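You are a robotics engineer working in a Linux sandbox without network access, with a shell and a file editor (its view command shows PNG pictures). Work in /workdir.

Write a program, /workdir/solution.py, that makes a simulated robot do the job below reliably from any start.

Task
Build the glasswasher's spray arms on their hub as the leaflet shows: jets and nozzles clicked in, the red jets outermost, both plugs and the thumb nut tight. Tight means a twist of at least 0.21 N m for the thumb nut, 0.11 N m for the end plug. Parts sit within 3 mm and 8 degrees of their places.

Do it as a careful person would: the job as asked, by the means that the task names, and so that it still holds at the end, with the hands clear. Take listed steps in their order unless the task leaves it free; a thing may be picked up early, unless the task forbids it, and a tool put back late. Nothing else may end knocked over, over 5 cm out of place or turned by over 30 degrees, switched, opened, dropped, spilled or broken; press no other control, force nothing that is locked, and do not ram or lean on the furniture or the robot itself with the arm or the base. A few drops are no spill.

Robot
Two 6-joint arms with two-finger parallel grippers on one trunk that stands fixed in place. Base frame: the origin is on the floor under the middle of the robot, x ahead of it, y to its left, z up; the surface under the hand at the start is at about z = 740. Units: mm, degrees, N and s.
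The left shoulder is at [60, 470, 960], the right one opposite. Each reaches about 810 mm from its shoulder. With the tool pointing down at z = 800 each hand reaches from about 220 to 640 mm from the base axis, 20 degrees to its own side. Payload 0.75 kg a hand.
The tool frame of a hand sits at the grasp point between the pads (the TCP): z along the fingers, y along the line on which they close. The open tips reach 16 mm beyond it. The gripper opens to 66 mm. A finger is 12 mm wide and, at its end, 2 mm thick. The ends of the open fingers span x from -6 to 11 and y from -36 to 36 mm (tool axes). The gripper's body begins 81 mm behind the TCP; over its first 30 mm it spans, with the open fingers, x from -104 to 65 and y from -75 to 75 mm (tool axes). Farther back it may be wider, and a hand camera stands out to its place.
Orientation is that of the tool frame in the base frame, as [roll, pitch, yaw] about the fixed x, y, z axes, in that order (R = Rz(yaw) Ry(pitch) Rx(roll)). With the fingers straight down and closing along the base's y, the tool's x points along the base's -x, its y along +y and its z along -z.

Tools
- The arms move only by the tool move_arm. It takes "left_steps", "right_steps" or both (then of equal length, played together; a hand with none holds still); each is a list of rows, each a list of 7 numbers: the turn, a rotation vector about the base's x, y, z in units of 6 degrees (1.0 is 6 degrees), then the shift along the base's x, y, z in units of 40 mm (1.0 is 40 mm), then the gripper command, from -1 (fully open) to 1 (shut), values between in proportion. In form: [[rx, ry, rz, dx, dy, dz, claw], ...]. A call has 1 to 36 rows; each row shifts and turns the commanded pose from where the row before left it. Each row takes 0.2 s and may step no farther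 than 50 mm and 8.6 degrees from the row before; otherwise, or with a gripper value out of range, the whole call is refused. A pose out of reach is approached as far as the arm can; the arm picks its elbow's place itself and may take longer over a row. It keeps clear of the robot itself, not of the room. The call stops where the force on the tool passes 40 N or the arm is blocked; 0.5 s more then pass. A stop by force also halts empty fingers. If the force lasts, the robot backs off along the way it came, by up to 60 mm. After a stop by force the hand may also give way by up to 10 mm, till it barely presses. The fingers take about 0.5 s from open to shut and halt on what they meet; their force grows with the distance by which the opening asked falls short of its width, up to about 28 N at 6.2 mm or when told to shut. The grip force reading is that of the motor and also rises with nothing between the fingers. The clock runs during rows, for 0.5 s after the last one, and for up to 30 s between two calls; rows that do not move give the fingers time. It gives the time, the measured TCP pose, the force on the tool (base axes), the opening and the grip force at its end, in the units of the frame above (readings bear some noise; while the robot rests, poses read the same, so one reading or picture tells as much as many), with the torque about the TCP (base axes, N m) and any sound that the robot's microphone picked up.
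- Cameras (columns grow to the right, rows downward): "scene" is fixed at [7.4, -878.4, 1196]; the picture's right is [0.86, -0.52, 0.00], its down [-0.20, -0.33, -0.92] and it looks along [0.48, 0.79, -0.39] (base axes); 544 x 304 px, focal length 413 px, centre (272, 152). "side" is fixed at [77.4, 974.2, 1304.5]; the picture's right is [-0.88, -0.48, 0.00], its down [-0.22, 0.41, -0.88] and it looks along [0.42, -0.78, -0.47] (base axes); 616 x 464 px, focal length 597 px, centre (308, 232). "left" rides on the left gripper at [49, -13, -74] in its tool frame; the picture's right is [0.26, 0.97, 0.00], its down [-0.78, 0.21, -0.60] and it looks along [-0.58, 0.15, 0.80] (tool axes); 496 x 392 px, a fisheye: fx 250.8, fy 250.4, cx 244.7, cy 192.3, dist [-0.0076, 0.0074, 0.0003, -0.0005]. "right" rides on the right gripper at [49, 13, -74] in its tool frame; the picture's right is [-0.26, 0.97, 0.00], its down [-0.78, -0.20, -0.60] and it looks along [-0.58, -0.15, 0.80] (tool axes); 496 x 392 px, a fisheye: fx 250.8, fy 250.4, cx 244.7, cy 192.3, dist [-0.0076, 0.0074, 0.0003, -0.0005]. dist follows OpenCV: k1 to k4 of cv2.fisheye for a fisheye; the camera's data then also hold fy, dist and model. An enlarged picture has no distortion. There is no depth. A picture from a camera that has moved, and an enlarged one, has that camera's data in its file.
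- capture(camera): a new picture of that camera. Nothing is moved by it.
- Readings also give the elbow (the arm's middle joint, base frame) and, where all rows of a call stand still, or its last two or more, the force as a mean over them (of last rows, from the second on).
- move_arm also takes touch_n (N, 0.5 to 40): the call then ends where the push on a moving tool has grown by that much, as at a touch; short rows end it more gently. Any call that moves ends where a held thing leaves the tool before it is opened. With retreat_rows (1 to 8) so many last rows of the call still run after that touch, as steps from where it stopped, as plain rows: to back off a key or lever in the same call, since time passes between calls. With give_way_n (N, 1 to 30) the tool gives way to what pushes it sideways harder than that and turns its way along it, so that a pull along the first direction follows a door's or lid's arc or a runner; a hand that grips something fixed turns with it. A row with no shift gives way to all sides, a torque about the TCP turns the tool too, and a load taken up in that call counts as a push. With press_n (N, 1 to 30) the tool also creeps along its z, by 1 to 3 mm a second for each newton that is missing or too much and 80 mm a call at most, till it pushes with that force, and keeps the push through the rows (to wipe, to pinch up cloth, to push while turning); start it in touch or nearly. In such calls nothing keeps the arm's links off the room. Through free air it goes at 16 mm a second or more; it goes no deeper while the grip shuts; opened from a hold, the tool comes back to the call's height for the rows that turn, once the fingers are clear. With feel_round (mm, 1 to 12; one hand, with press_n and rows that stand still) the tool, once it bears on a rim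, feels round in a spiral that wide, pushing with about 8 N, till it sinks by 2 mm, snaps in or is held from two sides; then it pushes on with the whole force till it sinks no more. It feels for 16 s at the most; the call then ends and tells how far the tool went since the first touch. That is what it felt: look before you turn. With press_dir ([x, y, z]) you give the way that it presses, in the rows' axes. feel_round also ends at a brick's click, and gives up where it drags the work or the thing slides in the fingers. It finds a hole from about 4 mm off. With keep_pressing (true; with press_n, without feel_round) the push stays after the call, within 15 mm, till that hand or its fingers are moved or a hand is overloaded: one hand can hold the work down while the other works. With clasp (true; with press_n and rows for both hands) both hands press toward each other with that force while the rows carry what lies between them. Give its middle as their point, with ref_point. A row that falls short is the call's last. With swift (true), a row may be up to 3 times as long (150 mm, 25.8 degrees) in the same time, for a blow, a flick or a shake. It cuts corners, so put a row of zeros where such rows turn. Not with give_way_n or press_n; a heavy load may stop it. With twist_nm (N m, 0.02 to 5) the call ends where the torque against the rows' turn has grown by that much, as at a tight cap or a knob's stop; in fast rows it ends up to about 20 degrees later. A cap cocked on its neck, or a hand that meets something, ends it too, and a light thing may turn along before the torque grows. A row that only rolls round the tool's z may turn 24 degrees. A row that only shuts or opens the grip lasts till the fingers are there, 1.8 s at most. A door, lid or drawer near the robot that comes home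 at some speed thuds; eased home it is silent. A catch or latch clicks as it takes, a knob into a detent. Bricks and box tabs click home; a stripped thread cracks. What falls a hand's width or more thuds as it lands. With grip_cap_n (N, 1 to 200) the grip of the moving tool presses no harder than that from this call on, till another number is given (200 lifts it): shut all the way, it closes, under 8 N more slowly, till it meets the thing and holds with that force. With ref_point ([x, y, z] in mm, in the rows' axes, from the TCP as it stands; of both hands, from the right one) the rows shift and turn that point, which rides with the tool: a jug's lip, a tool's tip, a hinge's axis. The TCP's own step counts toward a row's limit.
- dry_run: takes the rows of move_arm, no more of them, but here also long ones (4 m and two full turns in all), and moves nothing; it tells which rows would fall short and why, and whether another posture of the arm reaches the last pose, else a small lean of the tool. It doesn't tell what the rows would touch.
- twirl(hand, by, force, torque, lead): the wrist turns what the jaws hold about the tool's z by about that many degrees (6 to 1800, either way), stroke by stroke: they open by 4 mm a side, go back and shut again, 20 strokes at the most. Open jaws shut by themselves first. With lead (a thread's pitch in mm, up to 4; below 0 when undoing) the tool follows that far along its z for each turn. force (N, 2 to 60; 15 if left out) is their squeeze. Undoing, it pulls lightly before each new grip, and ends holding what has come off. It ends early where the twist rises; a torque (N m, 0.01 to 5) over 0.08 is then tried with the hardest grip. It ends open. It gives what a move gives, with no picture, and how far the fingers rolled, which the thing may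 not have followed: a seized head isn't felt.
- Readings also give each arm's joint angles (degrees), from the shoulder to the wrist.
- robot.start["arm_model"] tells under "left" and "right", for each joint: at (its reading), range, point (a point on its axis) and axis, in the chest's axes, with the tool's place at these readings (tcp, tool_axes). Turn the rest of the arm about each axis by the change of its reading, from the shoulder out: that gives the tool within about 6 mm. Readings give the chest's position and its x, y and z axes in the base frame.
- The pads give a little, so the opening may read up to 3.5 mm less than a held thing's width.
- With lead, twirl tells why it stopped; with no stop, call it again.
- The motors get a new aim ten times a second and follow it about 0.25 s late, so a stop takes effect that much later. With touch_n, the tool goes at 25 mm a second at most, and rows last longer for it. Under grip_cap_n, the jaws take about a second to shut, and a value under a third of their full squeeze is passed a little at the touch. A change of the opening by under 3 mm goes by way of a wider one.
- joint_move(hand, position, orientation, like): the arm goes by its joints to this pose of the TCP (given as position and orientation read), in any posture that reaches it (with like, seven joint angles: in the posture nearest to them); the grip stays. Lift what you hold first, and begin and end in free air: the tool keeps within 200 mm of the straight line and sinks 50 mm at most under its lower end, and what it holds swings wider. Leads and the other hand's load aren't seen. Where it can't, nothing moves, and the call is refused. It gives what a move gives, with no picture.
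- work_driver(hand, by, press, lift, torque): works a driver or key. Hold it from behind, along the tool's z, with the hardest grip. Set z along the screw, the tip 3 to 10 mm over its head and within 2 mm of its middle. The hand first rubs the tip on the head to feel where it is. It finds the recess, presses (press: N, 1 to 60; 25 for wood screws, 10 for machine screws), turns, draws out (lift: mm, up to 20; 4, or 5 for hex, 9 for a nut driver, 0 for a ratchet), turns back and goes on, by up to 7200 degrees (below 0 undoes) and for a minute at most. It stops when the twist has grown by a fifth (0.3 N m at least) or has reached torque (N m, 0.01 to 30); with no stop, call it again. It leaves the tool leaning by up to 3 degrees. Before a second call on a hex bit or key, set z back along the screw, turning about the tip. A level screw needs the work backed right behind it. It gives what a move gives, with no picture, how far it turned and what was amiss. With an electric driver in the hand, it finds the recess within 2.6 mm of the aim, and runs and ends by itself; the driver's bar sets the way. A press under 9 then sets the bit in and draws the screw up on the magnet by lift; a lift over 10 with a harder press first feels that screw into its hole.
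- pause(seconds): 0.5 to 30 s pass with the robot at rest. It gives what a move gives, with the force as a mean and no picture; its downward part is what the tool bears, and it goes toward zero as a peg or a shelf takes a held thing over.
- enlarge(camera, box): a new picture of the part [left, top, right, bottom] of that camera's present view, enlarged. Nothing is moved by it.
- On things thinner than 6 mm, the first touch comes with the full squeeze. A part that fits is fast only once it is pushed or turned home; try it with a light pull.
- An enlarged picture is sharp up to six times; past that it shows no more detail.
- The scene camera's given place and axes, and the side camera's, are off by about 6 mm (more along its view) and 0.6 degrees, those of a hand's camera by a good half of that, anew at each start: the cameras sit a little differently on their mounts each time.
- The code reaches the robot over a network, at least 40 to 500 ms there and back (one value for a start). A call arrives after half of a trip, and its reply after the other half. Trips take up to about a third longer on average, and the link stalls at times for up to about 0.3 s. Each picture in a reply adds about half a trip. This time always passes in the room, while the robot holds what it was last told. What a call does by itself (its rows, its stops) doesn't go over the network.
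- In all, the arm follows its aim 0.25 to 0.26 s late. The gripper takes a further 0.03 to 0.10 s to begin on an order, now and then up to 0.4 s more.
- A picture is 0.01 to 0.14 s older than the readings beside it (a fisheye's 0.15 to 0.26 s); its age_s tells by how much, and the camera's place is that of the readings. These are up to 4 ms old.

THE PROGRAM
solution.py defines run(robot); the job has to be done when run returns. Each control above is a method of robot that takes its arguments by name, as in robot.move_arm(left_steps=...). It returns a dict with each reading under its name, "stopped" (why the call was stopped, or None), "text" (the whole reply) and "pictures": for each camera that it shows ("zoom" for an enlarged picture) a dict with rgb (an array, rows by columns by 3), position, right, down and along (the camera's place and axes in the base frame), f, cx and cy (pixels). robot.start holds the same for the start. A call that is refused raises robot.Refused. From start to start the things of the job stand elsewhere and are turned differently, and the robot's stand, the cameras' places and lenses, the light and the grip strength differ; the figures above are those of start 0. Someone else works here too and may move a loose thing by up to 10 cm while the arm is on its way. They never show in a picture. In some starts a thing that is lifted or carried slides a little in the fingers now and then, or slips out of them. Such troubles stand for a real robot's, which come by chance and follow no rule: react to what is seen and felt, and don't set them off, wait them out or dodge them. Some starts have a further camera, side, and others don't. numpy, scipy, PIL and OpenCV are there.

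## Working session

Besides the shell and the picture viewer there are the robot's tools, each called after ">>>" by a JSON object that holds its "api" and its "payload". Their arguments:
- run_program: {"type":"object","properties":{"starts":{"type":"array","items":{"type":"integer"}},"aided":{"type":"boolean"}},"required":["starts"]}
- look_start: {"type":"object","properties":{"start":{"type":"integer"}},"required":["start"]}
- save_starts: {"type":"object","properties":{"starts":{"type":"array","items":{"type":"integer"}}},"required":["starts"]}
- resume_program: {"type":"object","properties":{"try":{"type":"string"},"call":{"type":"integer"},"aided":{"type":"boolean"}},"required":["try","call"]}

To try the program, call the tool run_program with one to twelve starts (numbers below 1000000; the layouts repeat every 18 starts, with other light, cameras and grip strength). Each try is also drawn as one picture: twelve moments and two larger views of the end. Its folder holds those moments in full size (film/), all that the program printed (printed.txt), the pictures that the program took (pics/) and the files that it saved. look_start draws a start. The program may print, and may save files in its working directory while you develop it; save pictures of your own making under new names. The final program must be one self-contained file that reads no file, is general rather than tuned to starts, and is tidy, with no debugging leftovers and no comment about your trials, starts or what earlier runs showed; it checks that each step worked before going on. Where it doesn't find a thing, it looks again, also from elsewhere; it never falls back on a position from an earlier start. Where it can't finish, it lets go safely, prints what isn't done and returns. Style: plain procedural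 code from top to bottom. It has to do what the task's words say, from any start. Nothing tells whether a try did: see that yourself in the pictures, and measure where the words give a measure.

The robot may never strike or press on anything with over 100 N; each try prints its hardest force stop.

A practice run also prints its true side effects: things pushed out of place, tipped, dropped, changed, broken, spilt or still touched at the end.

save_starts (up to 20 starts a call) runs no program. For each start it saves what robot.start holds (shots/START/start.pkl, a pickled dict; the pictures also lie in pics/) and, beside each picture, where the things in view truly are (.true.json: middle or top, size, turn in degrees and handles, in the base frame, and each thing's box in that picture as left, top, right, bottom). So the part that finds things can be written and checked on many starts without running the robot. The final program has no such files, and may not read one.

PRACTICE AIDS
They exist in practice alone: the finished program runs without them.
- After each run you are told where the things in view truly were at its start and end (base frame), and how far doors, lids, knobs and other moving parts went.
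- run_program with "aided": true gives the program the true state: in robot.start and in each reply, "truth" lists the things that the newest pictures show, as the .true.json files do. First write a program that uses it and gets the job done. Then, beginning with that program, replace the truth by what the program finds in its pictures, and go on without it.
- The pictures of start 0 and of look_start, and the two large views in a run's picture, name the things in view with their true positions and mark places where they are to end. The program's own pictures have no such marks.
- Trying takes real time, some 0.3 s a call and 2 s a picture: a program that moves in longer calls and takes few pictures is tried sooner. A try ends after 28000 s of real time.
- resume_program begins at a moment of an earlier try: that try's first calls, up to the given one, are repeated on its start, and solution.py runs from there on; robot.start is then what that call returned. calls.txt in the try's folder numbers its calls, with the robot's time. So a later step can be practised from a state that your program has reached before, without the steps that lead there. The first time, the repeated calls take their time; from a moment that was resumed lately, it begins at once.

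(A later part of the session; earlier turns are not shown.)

```bash
cd /workdir && cat dev/src/e_find.py dev/src/f_plan.py dev/src/g_act.py
```

```text
# ---------------------------------------------------------------- finding things from above

CELL, MAP_CORNER, MAP_SIZE = 2.0, np.array([210.0, -900.0]), (320, 900)


def map_points(height):
    cells = grid(np.arange(MAP_SIZE[0]), np.arange(MAP_SIZE[1]))
    return np.c_[MAP_CORNER + CELL * cells, np.full(len(cells), height)].reshape(MAP_SIZE + (3,))


def balance_colours(views):
    """Takes the colour of the steel table in each camera as its grey."""
    points = grid(np.arange(320, 740, 10), np.arange(-450, 450, 10), [TABLE])
    for hand in world.hands:
        seen = [(view, project(view, points)) for view in views if view.hand is hand]
        colours = np.vstack([sample(view.rgb, pixels)[sample(usable(view), pixels) == 255] for view, pixels in seen])
        low, high = np.percentile(colours[:, 1], [45, 70])
        hand.grey = np.median(colours[(colours[:, 1] >= low) & (colours[:, 1] <= high)], 0).astype(np.float32)


def colour_share(hand, rgb, hue):
    """How much each pixel has of a part's colour, from 0 to 1."""
    tone, depth, light = cv2.split(cv2.cvtColor(rgb.astype(np.float32) / hand.grey, cv2.COLOR_RGB2HSV))
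    if hue == "black":
        return np.clip((0.75 - light) / 0.4, 0, 1) * np.clip((0.45 - depth) / 0.15, 0, 1)
    off = np.abs((tone - hue + 180) % 360 - 180) / (1 if hue < 90 else 2.5)
    return np.clip((13 - off) / 6, 0, 1) * np.clip((depth - 0.27) / 0.2, 0, 1) * np.clip((light - 0.1) / 0.15, 0, 1)


def top_view(views, height, hues=()):
    """The mean edges and colours of the views, as they fall on a level plane."""
    points, total = map_points(height)[::4, ::4], np.full(MAP_SIZE, 0.05, np.float32)
    sums = {key: np.zeros(MAP_SIZE, np.complex64 if key == "edges" else np.float32) for key in ("edges",) + tuple(hues)}
    for view in views:
        line = points - view.place
        coarse = np.dstack([project(view, points), (250 / norm(line)) ** 2 * np.abs(unit(line)[..., 2]) ** 2
                            * (line @ view.axes[:, 2] > 0)]).astype(np.float32)
        fine = cv2.warpAffine(coarse, np.array([[4.0, 0, 0], [0, 4, 0]]), MAP_SIZE[::-1], borderMode=cv2.BORDER_REPLICATE)
        pixels = np.ascontiguousarray(fine[..., :2])
        weight = fine[..., 2] * (cv2.erode(cv2.remap(usable(view), pixels, None, cv2.INTER_NEAREST), np.ones((3, 3))) > 0)
        rgb = cv2.remap(cv2.GaussianBlur(view.rgb, (0, 0), 0.6), pixels, None, cv2.INTER_LINEAR)
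        field = edge_field(brightness(rgb), 0.025)
        sums["edges"] += weight * (-field[..., 0] + 1j * field[..., 1])
        for hue in hues:
            sums[hue] += weight * colour_share(view.hand, rgb, hue)
        total += weight
    return {key: value / total for key, value in sums.items()}


def peaks(score, apart, count):
    """Values and cells of the highest peaks that lie so many mm apart."""
    score, found = score.copy(), []
    for _ in range(count):
        row, column = np.unravel_index(score.argmax(), score.shape)
        found.append((float(score[row, column]), (row, column)))
        cv2.circle(score, (int(column), int(row)), int(apart / CELL), -9, -1)
    return found


def match_outline(kind, edges, height, yaws, barred):
    """The score and pose of the best match of a shape whose top edges lie on the plane of the edge map."""
    solid = SHAPES[kind].solids[0]
    level = 7.5 if kind == "scrap screen" else solid.edges[:, 2].max()
    outline = solid.edges[(np.abs(solid.edges[:, 2] - level) < 0.1) & (solid.edges[:, 0] < 200)]
    spectrum = fft2(cv2.GaussianBlur(edges.real, (0, 0), 0.8) + 1j * cv2.GaussianBlur(edges.imag, (0, 0), 0.8))
    scores = []
    for yaw in yaws:
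        cells, tangents = outline[:, :3] @ about(2, yaw).T / CELL, outline[:, 3:] @ about(2, yaw).T
        pattern = np.zeros(MAP_SIZE, np.complex64)
        np.add.at(pattern, tuple(cells[:, :2].round().astype(int).T), -(tangents[:, 0] + 1j * tangents[:, 1]) ** 2)
        scores.append(ifft2(spectrum * fft2(pattern).conj()).real / len(outline))
    (score, cell), = peaks(np.max(scores, 0) - barred, 0, 1)
    yaw = yaws[np.argmax([scored[cell] for scored in scores])]
    return score, new_thing(kind, np.r_[MAP_CORNER + CELL * np.array(cell), height - level], about(2, yaw))


def best_views(views, point, count):
    """The views that show a point free of the fingers and from nearest."""
    around = point + grid([-25, 0, 25], [-25, 0, 25], [0])
    worth = [np.mean(sample(usable(view), project(view, around)) == 255) ** 2 / norm(point - view.place)
             * (unit(point - view.place) @ view.axes[:, 2] > 0.5) for view in views]
    return [views[i] for i in np.argsort(worth)[::-1][:count]]


def covered(things, margin):
    """The cells of the map that lie within a margin of the things."""
    points, mask = map_points(0), np.zeros(MAP_SIZE, bool)
    for thing in things:
        near = norm(points[..., :2] - thing.place[:2]) < thing.shape.reach + margin + 20
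        mask[near] |= plan_distance(thing, points[near]) < margin
    return mask


def find_leaflet(points):
    """The leaning board that holds most of the features behind the parts."""
    points, best = points[(points[:, 0] > 650) & (points[:, 0] < 1000) & (points[:, 2] > TABLE + 15)], (0,)
    for yaw in np.arange(-30, 30, 0.5):
        axes = about(2, yaw) @ about(1, -60)
        counts, limits = np.histogram(points @ axes[:, 2], np.arange(-700, 100, 4))
        best = max(best, (counts.max(), yaw, limits[counts.argmax()] + 2))
    axes = about(2, best[1]) @ about(1, -60)
    across = np.percentile((points @ axes[:, 1])[np.abs(points @ axes[:, 2] - best[2]) < 4], [1, 99]).mean()
    foot = axes @ [0, across, best[2]]
    return new_thing("leaflet", foot + axes[:, 0] * ((TABLE - foot[2]) / axes[2, 0] + 150), axes)


def find_outline(kind, maps, heights, yaws, barred, views, trays):
    """The best match of a flat-topped thing outside the barred cells, fitted to the views."""
    score, thing = max((match_outline(kind, maps[height]["edges"], height, yaws, barred) for height in heights),
                       key=lambda match: match[0])
    log("outline", kind, score, thing.place)  #DBG
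    if kind != "table":
        thing.place[2] = floor_height(thing.place, trays)
        thing = fit(thing, best_views(views, middle_of(thing), 4), [2, 2, 1, 0, 0, 1], tries=150)
    return thing if score > 0.27 else None


def colour_spots(kind, colours, barred, count):
    """Patches of a part's colour and size, as upright parts."""
    shape = SHAPES[kind]
    distance = norm(grid(np.arange(-20, 21), np.arange(-20, 21))).reshape(41, 41) * CELL - shape.spread
    inner, outer = distance < 0, (distance > 5) & (distance < 12)
    score = cv2.filter2D(colours[shape.hue], -1, inner / inner.sum() - outer / outer.sum()) - barred
    spots = peaks(score, 2 * shape.spread - 2, count + 1)
    log("spots", kind, np.array([value for value, _ in spots]) * 10, [MAP_CORNER + CELL * np.array(cell) for _, cell in spots[-2:]])  #DBG
    places = [MAP_CORNER + CELL * np.array(cell) for value, cell in spots[:count] if value > 0.15]
    return [new_thing(kind, np.r_[place, floor_height(place, world.trays)]) for place in places]


def top_views(views):
    hues = {shape.hue for shape in SHAPES.values()} - {None}
    return {height: top_view(views, height, hues if height == 757 else ()) for height in (740, 751, 757, 763, 770)}


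def find_fixtures(views, maps):
    """Notes the table, the trays and the rack, and returns the hub; None if one of them isn't seen."""
    trays, square, nowhere = [], np.arange(-15, 15.1, 1), np.zeros(MAP_SIZE, bool)
    table = find_outline("table", maps, [740], square / 3, nowhere, views, trays)
    for kind in ("mat tray", "steel tray", "rack"):
        trays.append(find_outline(kind, maps, [751], square, ~covered(trays[-1:], 0) if kind == "rack" else nowhere, views, trays))
        if not (table and trays[-1]):
            return None
    world.table, world.trays = table, trays
    return find_outline("hub", maps, [751], np.arange(0, 180, 2), covered(trays, 30), views, trays)


def find_parts(views, maps, wanted):
    """The loose parts on the table, as many of each kind as the list names."""
    parts, off_table = [], ~covered([world.table], 12) | (distance_to(world.leaflet, map_points(757)) < 0)
    off_table |= covered([handle_of(world.hub)], 8)
    for kind in ("wash arm", "rinse arm", "scrap screen", "thumb nut", "spacer sleeve", "thrust washer", "red jet",
                 "blue jet", "nozzle", "bearing ring", "end plug"):
        shape, barred = SHAPES[kind], off_table | covered(parts, 5)
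        if kind not in wanted:
            continue
        if shape.hue is None:
            heights = {"wash arm": [763, 770], "rinse arm": [757, 763], "scrap screen": [751]}.get(kind, [751, 757, 763])
            yaws = [0] if shape.round else np.arange(0, 180, 1.5)
            parts += filter(None, [find_outline(kind, maps, heights, yaws, barred, views, world.trays)])
        else:
            unlikely = 0.3 * covered(world.trays[:1] + [world.hub], 3) * (shape.hue == "black")
            parts += colour_spots(kind, maps[757], barred + unlikely, wanted.count(kind))
    return parts


# ---------------------------------------------------------------- keeping clear

BODY_BALLS = np.array([(x, y, -96, 16) for x in (-8, 8) for y in range(-60, 61, 24)]
                      + [(x, y, z, 18) for x, z in ((47, -88), (50, -115)) for y in (-24, 0, 24)]
                      + [(-88, 0, -114, 24), (-55, 0, -130, 24), (-25, 0, -125, 24), (0, 0, -145, 42), (0, 0, -200, 42)], float)


def hand_balls(opening):
    """Balls (x, y, z, radius in the tool's axes) that fill the gripper."""
    balls, table = [], np.array(FINGER)[::-1]
    for z in (15.6, 10, 2, -9, -24, -42, -62):
        back, front, inner, outer = (np.interp(z, table[:, 0], column) for column in table.T[1:])
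        radius = (outer - inner) / 2
        balls += [(x, side * (opening / 2 + inner + radius), z, radius) for side in (-1, 1)
                  for x in np.linspace(back + radius, front - radius, 3)]
    return np.vstack([balls, BODY_BALLS])


def thing_balls(shape):
    """Balls, in its own axes, that cover a thing."""
    points = grid(np.linspace(-1, 1, 2 * int(shape.blocks[:, 0].max() / 20) + 1),
                  np.linspace(-1, 1, 2 * int(shape.blocks[:, 1].max() / 20) + 1))
    radius = min(shape.blocks[:, 1].max(), 15)
    points = points * (shape.blocks[:, :2].max(0) - radius)
    return np.c_[points, np.full((len(points), 2), [min(shape.middle, radius - 2), radius])]


def points_of(thing):
    """Middles and radii of the balls that cover a thing where it is."""
    balls = thing_balls(thing.shape)
    return thing.place + balls[:, :3] @ thing.axes.T, balls[:, 3]


def obstacles(*without):
    return [thing for thing in world.room + world.trays + [world.hub] + world.loose + list(world.fitted.values())
            if not any(thing is other for other in without)]


def clearance(hand, joints, balls, things, far=40.0):
    """The least gap between the things and the forearm or the tool's balls, at each row of joint angles."""
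    places, axes = pose_of(hand, joints)
    elbows, wrists = elbow_and_wrist(hand, joints)
    forearm = wrists[:, None] + np.array([[0.2], [0.4], [0.6]]) * (elbows - wrists)[:, None]
    points = np.hstack([places[:, None] + balls[:, :3] @ inverse(axes), forearm]).reshape(-1, 3)
    radii, gaps = np.tile(np.r_[balls[:, 3], [40] * 3], len(joints)), np.full(len(points), far)
    x, y, bottom = points[:, 0].copy(), points[:, 1].copy(), points[:, 2] - radii - far
    for thing in things:
        span, top = thing.shape.reach + far + radii, thing.place[2] + thing.shape.height
        top = top if thing.axes[2, 2] > 0.999 else top + thing.shape.reach
        near = np.flatnonzero((bottom < top) & (np.abs(x - thing.place[0]) < span) & (np.abs(y - thing.place[1]) < span))
        gaps[near] = np.minimum(gaps[near], distance_to(thing, points[near]) - radii[near])
    return gaps.reshape(len(joints), -1).min(1)


def carried_balls(hand):
    balls = hand_balls(hand.opening if hand.held is None else hand.held.shape.width)
    if hand.held is None:
        return balls
    own = thing_balls(hand.held.shape)
    return np.vstack([balls, np.c_[hand.hold[0] + own[:, :3] @ hand.hold[1].T, own[:, 3]]])


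def route(hand, goal):
    """A short path of joint angles to the goal that rises over, or draws back from, whatever is in the way."""
    start = true_joints(hand)
    length = path_lengths(hand, np.linspace(start, goal, 12))[-1]
    count = int(np.clip(length / 18, 3, 70))
    nodes = grid(np.arange(count), np.arange(20), np.arange(3))
    joints = (start + nodes[:, :1] / (count - 1) * (goal - start) + nodes[:, 1:2] * [0, -1.8, 0, 0, 1.8, 0]
              + nodes[:, 2:] * [0, -7.0, 14, 0, -7, 0])
    joints[:, 4] = np.clip(joints[:, 4], min(start[4], goal[4], 16), max(start[4], goal[4], 116))
    gaps = clearance(hand, joints, carried_balls(hand), obstacles(hand.held))
    toll = 1 + ((40 - gaps) / 13) ** 4 + 1e4 * (joint_margin(hand, joints) < -4)
    a, b = cKDTree(nodes).query_pairs(1.8, output_type="ndarray").T
    lengths = norm((nodes[a] - nodes[b]) * [length / count + 1, 15, 45]) * (toll[a] + toll[b])
    before = dijkstra(coo_matrix((lengths, (a, b)), shape=(len(nodes),) * 2), False, 0, True)[1]
    chain = [(count - 1) * 60]
    while chain[-1]:
        chain.append(before[chain[-1]])
    path = joints[chain[::-1]]
    padded = np.vstack([2 * path[0] - path[:0:-1], path, 2 * path[-1] - path[-2::-1]])
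    if gaps[chain].min() < 8: log("route tight", gaps[chain[::-1]])  #DBG
    return gaussian_filter1d(padded, 1.0, axis=0)[len(path):2 * len(path) - 1]


# ---------------------------------------------------------------- choosing grips

# A grip is (lean from the part's axis, extra height, azimuth about that axis, roll). The first two are its style.
STYLES = grid(np.arange(-172.5, 181, 7.5), [0, 3.5])
GRIP_DEPTH, GAP, HOVER = 4.5, 4.0, 42.0


def grip_pose(thing, grip):
    """The tool's pose on a thing; the tips stay above the foot of the band by which it is held."""
    lean, extra, azimuth, roll = np.moveaxis(np.asarray(grip, float), -1, 0)
    low, high = thing.shape.band
    low += np.maximum(1.5 + (thing.shape.width / 2 + GAP) * np.abs(np.sin(np.radians(roll))), high - low - 14)
    cosine, sine = np.cos(np.radians(lean)), np.abs(np.sin(np.radians(lean)))
    height = np.where(cosine > 0, np.minimum(low + GRIP_DEPTH * cosine + 5 * sine + extra, max(high, 8) + 2 * cosine),
                      np.minimum(low + 5, thing.shape.height - 2 + GRIP_DEPTH * cosine - 5 * sine) - extra)
    axes = thing.axes @ tool_axes(azimuth, lean, roll)
    return thing.place + height[..., None] * thing.axes[:, 2] - axes @ (FINGERTIP - [0, 0, GRIP_DEPTH]), axes


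def pose_costs(hand, places, axes, opening, things, rise=15.0):
    """What each pose of the tool costs: awkward postures and narrow room cost more."""
    joints, tilt = joints_of(hand, places, axes), tilt_of(-axes[..., 2])
    margin = np.minimum(joint_margin(hand, joints), joint_margin(hand, joints_of(hand, places + rise * UP, axes)))
    good = (margin > 1.5) & (tilt < 63)
    costs = np.full(len(places), np.inf)
    if good.any():
        balls = hand_balls(min(66, opening))
        balls[:, 3] += np.interp(balls[:, 2], [-90, 0, 10], [4, -1, -2])
        room = clearance(hand, joints[good], balls, things, 15)
        costs[good] = 8 * np.exp(-room) + 0.5 * np.exp(-room / 6)
    return (costs + (tilt / 45) ** 4 + 0.5 * (axes[:, 2, 0] > 0.1) + 3 * np.exp(-np.maximum(margin, 0) / 5)
            + (joints[:, 3] / 200) ** 2 + (joints[:, 5] / 200) ** 2)


def grip_costs(hand, thing, grips, things, gap=GAP, rise=15.0):
    shallow = grips[:, 1] * (0.25 if thing.shape.height < 10 else 0.03)
    return (pose_costs(hand, *grip_pose(thing, grips), thing.shape.width + 2 * gap, things, rise)
            + ((grips[:, 0] - 10) / 90) ** 2 + shallow + (grips[:, 3] / 10) ** 2)


def best_grips(thing, things, gap=GAP, may_roll=False):
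    """By hand and style, the cost of the best grip on a thing in this pose, and that grip."""
    turns = grid(np.arange(0, 360, 12 if thing.shape.round else 180),
                 np.arange(-12, 13, 6) if may_roll and not thing.shape.round else [0])
    grips = np.hstack([np.repeat(STYLES, len(turns), 0), np.tile(turns, (len(STYLES), 1))])
    likely = np.abs(np.abs(grips[:, 0]) - tilt_of(thing.axes[:, 2])) < 63
    costs = np.full((len(world.hands), len(grips)), np.inf)
    for own, hand in zip(costs, world.hands):
        own[likely] = grip_costs(hand, thing, grips[likely], things, gap)
    costs = costs.reshape(len(world.hands), len(STYLES), -1)
    return Record(costs=costs.min(2), grips=grips[np.arange(len(STYLES)) * len(turns) + costs.argmin(2)])


# ---------------------------------------------------------------- moving the hands

def park_joints(hand):
    return joints_of(hand, np.array([340, hand.side * 560, 980]), tool_axes(hand.side * 10, -10))


def lead(hand, joints):
    """Takes the hand through free air; False if the move was stopped."""
    hand.bias = np.zeros(6)
    return follow([(hand, route(hand, joints))], rest=1)


def park(hand):
    if np.abs(true_joints(hand) - park_joints(hand)).max() > 8:
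        lead(hand, park_joints(hand))


def travel(hand, place, axes):
    """Takes the hand to a pose with the other hand out of its way."""
    park(next(other for other in world.hands if other is not hand))
    return lead(hand, joints_of(hand, place, axes))


def glide(hand, place, axes, speed=12.0, **options):
    """A short straight move; False if it was stopped."""
    here, held = true_pose(hand)
    share = np.linspace(0, 1, int(norm(place - here) / 15) + 2)[1:, None]
    waypoints = joints_of(hand, here + share * (place - here), turn(share * turn_of(axes @ held.T)) @ held)
    done = follow([(hand, waypoints)], speed, **options)
    log("      glide", (true_pose(hand)[0] - place), "F", np.array(reading(hand, "force")), options.get("force", ""))  #DBG
    return done


def settle(hand, place, axes, tolerance, tries=4):
    """Glides to a pose in free air and corrects what sag and friction leave over; False if it doesn't get there."""
    for _ in range(tries):
        if not glide(hand, place, axes):
            return False
        miss = norm((true_pose(hand)[0] - place) * [1, 1, 0.5])
        hand.bias = np.clip(hand.bias + 0.7 * (true_joints(hand) - joints_of(hand, place, axes)), -1, 1)
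        if miss < tolerance:
            break
    return miss < tolerance + 2.5


def relax(hand):
    """Takes the strain out of the joints, so that the hand stays where it is when it lets go."""
    read = joints_of(hand, *read_pose(hand))
    play([(hand, within_rows(hand, np.linspace(hand.command, read - sag_and_friction(read)[0] - hand.bias / 2, 3)[1:]))])


def back_off(hand, distance=HOVER):
    place, axes = true_pose(hand)
    return glide(hand, place - distance * axes[:, 2], axes, 20, rest=1)


def set_jaws(hand, opening):
    hand.opening = float(np.clip(opening, 0, 66))
    play([(hand, np.tile(hand.command, (3, 1)))])


def is_gripped(hand, thing):
    """Whether the opening of the shut fingers is that of the thing."""
    return -4.5 < reading(hand, "opening") - thing.shape.width < 1


def held_pose(hand):
    place, axes = true_pose(hand)
    return posed(hand.held, place + axes @ hand.hold[0], axes @ hand.hold[1])


def note_hold(hand, thing, place, axes):
    """Notes how the thing sits in the tool when that has this pose."""
    hand.hold = (axes.T @ (thing.place - place), axes.T @ thing.axes)


def tool_for(hand, place, axes):
    """The tool's pose that brings the held thing to this pose."""
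    tool = axes @ hand.hold[1].T
    return place - tool @ hand.hold[0], tool
```

```bash
cd /workdir && cat dev/src/h_moves.py dev/src/i_hub.py dev/src/j_see.py
```

```text
# ---------------------------------------------------------------- planning a part's way

NO_WAY = Record(cost=np.inf, goal=None)


def widened(thing, margin):
    """The area that a thing covers, with a margin."""
    blocks = thing.shape.blocks[:1] + [margin, margin, margin, 0, 0, 0]
    return Record(place=thing.place, axes=thing.axes, shape=shape_of(thing.shape.solids, blocks))


def intrudes(part, areas):
    points, radii = points_of(part)
    return any((plan_distance(area, points) < radii).any() for area in areas)


def staying(part):
    """The loose parts that are not moved to make room for this one: small ones make room for large ones."""
    return [other for other in world.loose if other is not part and (part.shape.small or not other.shape.small)]


def blockers(part, poses):
    """The small parts that have to be moved before a large one can take these poses."""
    areas = [] if part.shape.small else [widened(pose, 20) for pose in poses]
    return [other for other in world.loose if other.shape.small and intrudes(other, areas)]


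def room_at(points, things):
    """How far points on the table lie from the things, the hub, the trays' rims and the table's edge."""
    return np.min([plan_distance(thing, points) for thing in things + [world.hub]]
                  + [np.abs(plan_distance(tray, points) + 2) - 3 for tray in world.trays]
                  + [-plan_distance(world.table, points) - 10, distance_to(world.leaflet, points)], 0)


def waiting_poses(part, avoid, hands):
    """A few good poses, with their tolls, in which the part can wait within reach of all these hands."""
    places = grid(np.arange(280, 660, 10), np.arange(-700, 701, 10), [TABLE])
    places[:, 2] = floor_height(places, world.trays)
    room = np.where(places[:, 2] > TABLE + 10, 0, room_at(places, avoid + staying(part)))
    poses, tree = [], cKDTree(places[:, :2])
    for yaw in [0] if part.shape.round else range(0, 180, 15):
        spare, lines = room - part.shape.spread, [(places - hand.shoulder) * [1, 1, 0] for hand in hands]
        reach = [norm(line) for line in lines]
        if not part.shape.round:
            length = np.linspace(-1, 1, 25)[:, None] * (part.shape.spread - 10) * heading(yaw)
            cells = tree.query((places[:, None] + length)[..., :2], distance_upper_bound=8)[1]
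            spare = np.r_[room, 0][cells].min(1) - part.shape.width / 2
            reach = [60 + np.hypot(np.maximum(np.abs(line @ heading(yaw)) - 90, 0), line @ heading(yaw + 90)) for line in lines]
        tolls = np.maximum(np.max(reach, 0) - 570, 0) / 30 + norm(places - part.place) / (300 if len(hands) == 1 else 1500)
        tolls = np.where(spare > 3, tolls + 5 * np.exp(-spare / 8), np.inf)
        for _ in range(3 if part.shape.round else 1):
            if np.isfinite(tolls.min()):
                poses.append((tolls.min(), posed(part, places[tolls.argmin()], about(2, yaw))))
                tolls[norm(places - places[tolls.argmin()]) < 70] = np.inf
    poses = sorted(poses, key=lambda pose: pose[0])[:5]
    return poses + (lying_poses(poses[:2]) if part.axes[2, 2] < -0.3 else [])


def lying_poses(poses):
    """The part on its side, in all directions, at the places of these upright poses."""
    sides = about(2, np.arange(0, 360, 45)) @ about(1, 90)
    return [(toll, posed(pose, pose.place + pose.shape.spread * UP - pose.shape.middle * axes[:, 2], axes))
            for toll, pose in poses for axes in sides]


def handle_of(thing):
    """Where a thing is pushed along: the hub by its boss, a part by a spot on its top."""
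    if thing.kind == "hub":
        return new_thing("boss", thing.place)
    return new_thing("spot", thing.place + thing.shape.height * thing.axes[:, 2])


def plan_slide(thing, place):
    """The best hand and grip for sliding a thing over the table to a place."""
    grips, best = grid(np.arange(-52.5, 53, 7.5), [0], np.arange(0, 360, 12), [0]), NO_WAY
    for hand in world.hands:
        worst = np.zeros(len(grips))
        for there in np.linspace(thing.place, place, 4):
            now = posed(thing, there, thing.axes)
            worst = np.maximum(worst, grip_costs(hand, handle_of(now), grips, obstacles(thing) + [now] * (thing is world.hub), 7, 25))
        if worst.min() < best.cost:
            best = Record(cost=worst.min(), part=thing, hand=hand, grip=grips[worst.argmin()], goal=now, slides=True)
    return best


def sliding_places(part):
    """Places to which a flat part can be slid."""
    points, radii = points_of(part)
    shifts = np.array([length * heading(way) for length in ((20, 60) if part.shape.round else (50, 90, 130))
                       for way in range(0, 360, 20)])
    gaps = room_at(points + np.linspace(0, 1, 14)[:, None, None, None] * shifts[:, None], staying(part)) - radii
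    return part.place + shifts[(gaps > np.minimum(gaps[0] - 1, 10)).all((0, 2))]


def way_of(part, goal):
    return [posed(part, place, part.axes) for place in np.linspace(part.place, goal.place, 6)[1:]]


def plan_fetch(part, end, things, limit):
    """The cheapest slide under a limit that brings a part to where it can be gripped."""
    best = Record(cost=limit)
    for place in sliding_places(part):
        there = posed(part, place, part.axes)
        grips = best_grips(there, things, may_roll=True).costs
        rest = (4 + len(blockers(part, way_of(part, there)))
                + (min((grips + end.costs).min(), grips.min() + end.costs.min() + 9) if end else grips.min() + 2))
        if rest < best.cost:
            leg = plan_slide(part, place)
            best = min(best, Record(**{**vars(leg), "cost": rest + leg.cost / 2}), key=lambda option: option.cost)
    return best if best.cost < limit else NO_WAY


def plan_way(part, seat, avoid):
    """The first leg of the cheapest way to the seat, or just out of the way if there is no seat.

    A leg keeps one grip; between two legs the part waits on the table.
    """
    def leg(first, second, goal, more):
        costs = first.costs + second.costs
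        best = np.unravel_index(costs.argmin(), costs.shape)
        return Record(cost=costs[best] + more, part=part, hand=world.hands[best[0]], grip=first.grips[best], goal=goal,
                      slides=False)

    things = obstacles(part)
    start, end = best_grips(part, things, may_roll=True), seat and best_grips(seat, things, 3)
    legs = [NO_WAY, leg(start, end, seat, 0)] if seat else [NO_WAY]
    things = obstacles(*world.loose) + staying(part)
    if legs[-1].cost > 5 and np.isfinite(start.costs.min()):
        taker = world.hands[start.costs.min(1).argmin()]
        stops = [Record(toll=toll + len(blockers(part, [pose])), pose=pose, on=best_grips(pose, things),
                        off=best_grips(pose, things, may_roll=True))
                 for hands in (world.hands, [taker]) for toll, pose in waiting_poses(part, avoid, hands)]
        onward = np.array([leg(stop.off, end, seat, 3).cost if seat else 0 for stop in stops])
        if seat:
            between = np.array([[leg(a.off, b.on, None, 3 + b.toll).cost for b in stops] for a in stops])
            onward = np.minimum(onward, (between + onward).min(-1, initial=np.inf))
        legs += [leg(start, stop.on, stop.pose, rest + stop.toll / 2) for stop, rest in zip(stops, onward)]
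    best = min(legs, key=lambda option: option.cost)
    if best.cost > 7 and start.costs.min() > 3 and not part.shape.stem and part.axes[2, 2] > 0.9:
        best = min(best, plan_fetch(part, end, things, best.cost), key=lambda option: option.cost)
    if best.goal is not None and best.goal is not seat:
        poses = way_of(part, best.goal) if best.slides else [best.goal]
        for other in blockers(part, poses):
            return plan_way(other, None, avoid + [widened(pose, 22) for pose in poses])
    return best


# ---------------------------------------------------------------- a site for the hub

def keep_out(site):
    """The areas that have to be free for sliding the hub to a site and for building on it there."""
    way = np.linspace(world.hub.place, site, int(norm(site - world.hub.place) / 25) + 2)
    return ([new_thing("round the plate", place, world.hub.axes) for place in way]
            + [new_thing(kind, site, world.hub.axes) for kind in ("under the wash arm", "under the rinse arm")])


def in_the_way(areas):
    """The loose parts that reach into the areas; the parts that go on before the arms may lie under these."""
    early = [kind for kind, *_ in STEPS[:WASH_ARM + 1]]
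    return [part for part in world.loose if intrudes(part, areas[:-2] if part.kind in early else areas)]


def site_costs(sites):
    """How awkward it is to build at each site; the plugs and the nut need a hand nearly straight above them."""
    def reach(offsets):
        points = sites[:, None] + np.array(offsets) @ world.hub.axes.T
        return np.min([norm((points - hand.shoulder)[..., :2]) for hand in world.hands], 0).max(1)

    way = np.linspace(world.hub.place, sites, 6)
    rim = way[:, :, None] + edge_of(rectangle(200, 140), 0, 20)[:, :3] @ world.hub.axes.T
    gaps, shift = np.min([plan_distance(tray, rim).min(2) for tray in world.trays], 0), norm(sites - world.hub.place)
    free = ((gaps[-1] > 18) & (gaps > np.minimum(gaps[0] - 1, 18)).all(0) & (plan_distance(world.table, rim[-1]).max(1) < -12)
            & (sites[:, 0] - np.abs(world.hub.axes[0, :2] * [162, 129]).max() > 225))
    screws, nozzles = np.maximum(reach([(162, 0, 0), (-162, 0, 0)]), reach([(0, 0, 0)]) + 8), reach([(0, 115, 0), (0, -115, 0)])
    return (np.where(free | (shift < 1), 0, np.inf) + (np.maximum(screws - 570, 0) / 22) ** 2
            + (np.maximum(nozzles - 620, 0) / 30) ** 2 + shift / 400 + 1.5 * (shift > 1))


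def building_cost(site):
    """What it costs to clear the site and to put the screen and both arms on there; thought through, not done."""
    hub, loose, areas = world.hub, world.loose, keep_out(site)
    cost = 0.6 * len(in_the_way(areas))
    world.loose = [posed(part, part.place, part.axes) for part in loose if not part.shape.small]
    for part in in_the_way(areas):
        leg = plan_way(part, None, areas)
        cost += leg.cost + 1
        move_to(part, leg.goal or part)
    world.hub = posed(hub, site, hub.axes)
    for step in (0, WASH_ARM, RINSE_ARM):
        cost += sum(min(plan_way(part, seat_of(step), keep_out(site)).cost, 60) / 1.5 for part in loose_for(step))
        world.loose = [part for part in world.loose if part.kind != STEPS[step][0]]
        world.fitted[step] = seat_of(step)
    world.hub, world.loose, world.fitted = hub, loose, {}
    return cost


def choose_site():
    """The place for the hub where building costs least, with the cost of getting it there."""
    sites = np.vstack([world.hub.place, grid(np.arange(320, 600, 10), np.arange(-450, 451, 10), [world.hub.place[2]])])
    costs, best = site_costs(sites), (np.inf, world.hub.place)
    for _ in range(40):
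        index = costs.argmin()
        if costs[index] + 3 >= best[0]:
            break
        best = min(best, (costs[index] + building_cost(sites[index]), sites[index]), key=lambda option: option[0])
        costs[(norm(sites - sites[index]) < 35) & (np.arange(len(sites)) > 0)], costs[index] = np.inf, np.inf
    log("site", best, site_costs(best[1][None]))  #DBG
    return best[1]


def plan_hub_slide(site):
    """The slide to the site, or as far toward it as one grip serves."""
    legs = [(plan_slide(world.hub, world.hub.place + share * (site - world.hub.place)), share) for share in (1, 0.75, 0.5, 0.25)]
    return min(legs, key=lambda option: option[0].cost - 12 * option[1])[0]


# ---------------------------------------------------------------- looking over the table

SURVEY = [(330, 520, 990, 5, -20), (440, 570, 970, 25, -20), (530, 480, 970, -10, -20), (560, 330, 970, -50, -5),
          (330, 330, 1000, -20, -15), (320, 150, 1000, -35, 0), (470, 170, 980, -55, 12), (540, 230, 960, -30, 42),
          (560, 230, 960, -135, -8), (400, 260, 980, 50, 8), (480, 400, 970, 130, -10)]


def sweep(shift):
    """Pictures from both hands over the whole table; the right hand mirrors the left, some poses ahead of it."""
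    views = []
    for index in range(len(SURVEY)):
        moves = []
        for hand, ahead in zip(world.hands, (0, 5)):
            x, y, z, yaw, lean = SURVEY[(index + ahead) % len(SURVEY)] + np.array(shift)
            hand.opening, hand.bias = 66.0, np.zeros(6)
            moves.append((hand, [joints_of(hand, np.array([x, hand.side * y, z]), tool_axes(hand.side * yaw, lean))]))
        follow(moves, rest=2)
        views += [take_view(hand) for hand in world.hands]
    return views


def follow_carriers():
    """Sets the fitted parts where their carriers now have them; the arms keep their play."""
    for step, part in sorted(world.fitted.items()):
        seat = seat_of(step)
        if part.shape.round or norm(part.place - seat.place) > 5 or angle_between(part.axes[:, 0], seat.axes[:, 0]) > 7:
            move_to(part, seat)


def survey():
    """Finds the fixtures and all loose parts; while one is missing, it looks again from other places."""
    wanted, views = [kind for step, (kind, *_) in enumerate(STEPS) if step not in world.fitted], []
    log("SURVEY")  #DBG
    for shift in ((0, 0, 0, 0, 0), (-25, 35, 15, -15, 0), (-10, -30, 10, 15, 5)):
        for hand in world.hands if world.hub else ():
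            park(hand)
        views += sweep(shift)
        if world.hub is None:
            world.leaflet = find_leaflet(calibrate(views))
            world.room = [new_thing("ground", [0, 0, TABLE]), new_thing("crossbar", [60, 0, TABLE]), world.leaflet]
            balance_colours(views)
        maps = top_views(views)
        hub = find_fixtures(views, maps)
        if hub and world.hub:
            move_to(world.hub, posed(hub, hub.place, hub.axes @ about(2, 180 * (hub.axes[:, 0] @ world.hub.axes[:, 0] < 0))))
            follow_carriers()
        world.hub = world.hub or hub
        if world.hub:
            world.loose = find_parts(views, maps, wanted)
            if len(world.loose) == len(wanted):
                return
    if world.hub is None:
        raise RuntimeError("the hub or a tray was not found")


# ---------------------------------------------------------------- looking closely

def look(hand, point, size):
    """An enlarged picture of about so many mm round a point."""
    place, axes = camera_pose(hand, *true_pose(hand))
    half = np.clip(hand.lens.focal[0] * size / norm(point - place) / 2, 42, 150)
    middle = np.clip(to_pixels(hand.lens, (point - place) @ axes), half, hand.lens.size - half)
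    return take_view(hand, np.r_[middle - half, middle + half].round())


def on_plane(view, pixels, height):
    lines = rays(view, pixels)
    return view.place + lines * (height - view.place[2]) / np.minimum(lines[..., 2:], -0.05)


def silhouette(part, view):
    """The area that a small part covers in the picture, at a quarter of its size."""
    mask = np.zeros(view.lens.size[::-1] // 4, np.uint8)
    rings = [project(view, part.place + np.c_[circle(radius, count=16), np.full(16, height)] @ part.axes.T)
             for radius, height in part.shape.profile if radius]
    for pair in zip(rings[:-1], rings[1:]):
        cv2.fillConvexPoly(mask, cv2.convexHull(np.clip(4 * np.vstack(pair) - 6, -1e5, 1e5).astype(np.int32)), 1, shift=4)
    return mask


def colour_patch(part, view):
    """The patch of the part's colour next to where it is expected, and the pixels whose colour can be trusted."""
    size = tuple(view.lens.size // 4)
    pixels = grid(np.arange(size[1]), np.arange(size[0]))[:, ::-1].reshape(size[::-1] + (2,)) * 4 + 1.5
    middle, trusted = project(view, middle_of(part)), cv2.resize(usable(view), size, interpolation=cv2.INTER_AREA) == 255
    if part.shape.hue is None:
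        return Record(share=0 * trusted, trusted=0 * trusted, middle=middle, area=1)
    for other in obstacles(part):
        if other.shape.hue == part.shape.hue and norm(other.place - part.place) < 90:
            trusted &= cv2.dilate(silhouette(other, view), np.ones((5, 5))) == 0
        if part.shape.hue == "black" and other.kind in ("mat tray", "rack", "hub"):
            trusted &= plan_distance(other, on_plane(view, pixels, TABLE + 9)) > 8
    share = colour_share(view.hand, cv2.resize(view.rgb, size, interpolation=cv2.INTER_AREA), part.shape.hue) * trusted
    scale, area = view.lens.focal[0] / norm(part.place - view.place), silhouette(part, view).sum() + 1
    for _ in range(5):
        near = share * (norm(pixels - middle) < scale * (np.hypot(part.shape.spread, part.shape.middle) + 4))
        middle = ((near[..., None] * pixels).sum((0, 1)) + 0.1 * area * middle) / (near.sum() + 0.1 * area)
    return Record(share=near, trusted=trusted, middle=middle, area=area)


def overlap(part, view, patch):
    """How well the part's silhouette and the patch agree; 0.8 where the colours tell nothing."""
    mask = silhouette(part, view) * patch.trusted
    return (((mask * patch.share).sum() + 0.08 * patch.area) / (np.maximum(mask, patch.share).sum() + 0.1 * patch.area))


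def resting_pose(part, view, patch, axes):
    """The part with these axes, resting on the floor where the patch is."""
    radii, heights = np.transpose(part.shape.profile)
    lowest = ((heights - part.shape.middle) * axes[2, 2] - radii * norm(axes[:2, 2])).min()
    level, pixel = floor_height(middle_of(part), world.trays) - lowest, patch.middle
    for _ in range(2):
        pose = posed(part, on_plane(view, pixel, level) - part.shape.middle * axes[:, 2], axes)
        cells = np.argwhere(silhouette(pose, view) * patch.trusted)
        pixel = pixel + (patch.middle - cells.mean(0)[::-1] * 4 - 1.5 if len(cells) > 0.3 * patch.area else 0)
    return pose


def identify(part, view):
    """The pose of a small part in a picture: as expected, or else leaning, lying or upside down."""
    patch, others = colour_patch(part, view), [thing for thing in world.fitted.values() if thing is not part]

    def tried(pose, tilt, tries):
        result = fit(pose, [view], [2.5, 2.5, 2, tilt, tilt, 0], pose.axes, others, tries=tries)
        result.overlap = overlap(result, view, patch)
        result.score = result.support + result.overlap + 0.05 * (result.axes[2, 2] > 0.99)
        return result

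    best = tried(part, 4, 400)
    if best.support < 0.55 or best.overlap < 0.78:
        poses = [resting_pose(part, view, patch, about(2, yaw) @ about(1, tilt)) for tilt in range(0, 181, 18)
                 for yaw in np.linspace(0, 360, int(20 * np.sin(np.radians(tilt)) + 1.5), endpoint=False)]
        likely = sorted(poses, key=lambda pose: -overlap(pose, view, patch))[:6]
        plain = [poses[0], poses[-1]] + [pose for pose in poses if abs(pose.axes[2, 2]) < 0.1][::2]
        rough = sorted([tried(pose, 10, 120) for pose in likely + plain], key=lambda pose: -pose.score)
        best = max([best] + [tried(pose, 5, 300) for pose in rough[:3]], key=lambda pose: pose.score)
    if best.axes[2, 2] < 0 and part.kind in ("bearing ring", "spacer sleeve", "thrust washer"):
        best.place, best.axes = best.place + part.shape.height * best.axes[:, 2], best.axes @ about(0, 180)
    return best if best.overlap > 0.55 else Record(**{**vars(best), "support": 0.0})


def inspect(hand, thing, doubt=1.0):
    """Measures a loose thing from where the hand is; False if it isn't there."""
    if thing.shape.small:
        result = identify(thing, look(hand, middle_of(thing), 35 + 4 * thing.shape.spread))
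    else:
        views, others = [look(hand, middle_of(thing), 300)], list(world.fitted.values())
        tilt = 0.3 if thing is world.hub else 1.0
        spread = np.array([3, 3, 2, tilt, tilt, 0 if thing.shape.round else 1.5 * doubt])
        result = fit(thing, views, spread, others=others)
        if result.support < 0.45 or doubt > 1:
            wider = fit(thing, views, spread * [3, 3, 2, 3, 3, 2], others=others, tries=1500)
            result = max(result, fit(wider, views, np.minimum(spread, 2), others=others), key=lambda pose: pose.support)
    log("  inspect", thing.kind, "v", len(DBG.views) - 1, result.place, "d", result.place - thing.place, "tilt", tilt_of(result.axes[:, 2]), "sup", result.support, getattr(result, "overlap", ""))  #DBG
    if result.support > 0.33:
        move_to(thing, result)
    return result.support > 0.33


def see_held(hand):
    """Measures how the part sits in the fingers."""
    part, (place, axes) = held_pose(hand), true_pose(hand)
    views = [look(hand, middle_of(part), min(4.5 * part.shape.spread, 250))]
    result = fit(part, views, [2, 0.7, 2, 1, 5, 1], axes)
    if result.support < 0.45:
        result = max(result, fit(part, views, [5, 0.8, 5, 2, 18, 2], axes, tries=1200), key=lambda pose: pose.support)
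    log("  held", "v", len(DBG.views) - 1, axes.T @ (result.place - part.place), axes.T @ turn_of(result.axes @ part.axes.T), "sup", result.support)  #DBG
    if result.support > 0.3:
        note_hold(hand, result, place, axes)


def see_carrier(hand, step, others):
    """Measures the hub or arm that the step's part goes on; False if it isn't where it was."""
    carrier = carrier_of(step)
    others = others + [thing for thing in [world.hub] + list(world.fitted.values()) if thing is not carrier]
    if carrier is world.hub:
        views = [look(hand, carrier.place + 135 * UP, 80), look(hand, carrier.place + 10 * UP, 400)]
        spread = [2, 2, 1.5, 0.3, 0.3, 0.7]
    else:
        views = [look(hand, seat_of(step).place + 10 * UP, 130), look(hand, middle_of(carrier), 400)]
        spread = [1.5, 1.5, 1.5, 1, 1, 2]
    result = fit(carrier, views, spread, carrier.axes, others)
    log("  carrier", "v", len(DBG.views) - 2, result.place, "d", result.place - carrier.place, turn_of(result.axes @ carrier.axes.T), "sup", result.support, result.count)  #DBG
    if result.support > 0.25:
        move_to(carrier, result)
        follow_carriers()
    return result.support > 0.25 or result.count < 20
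```

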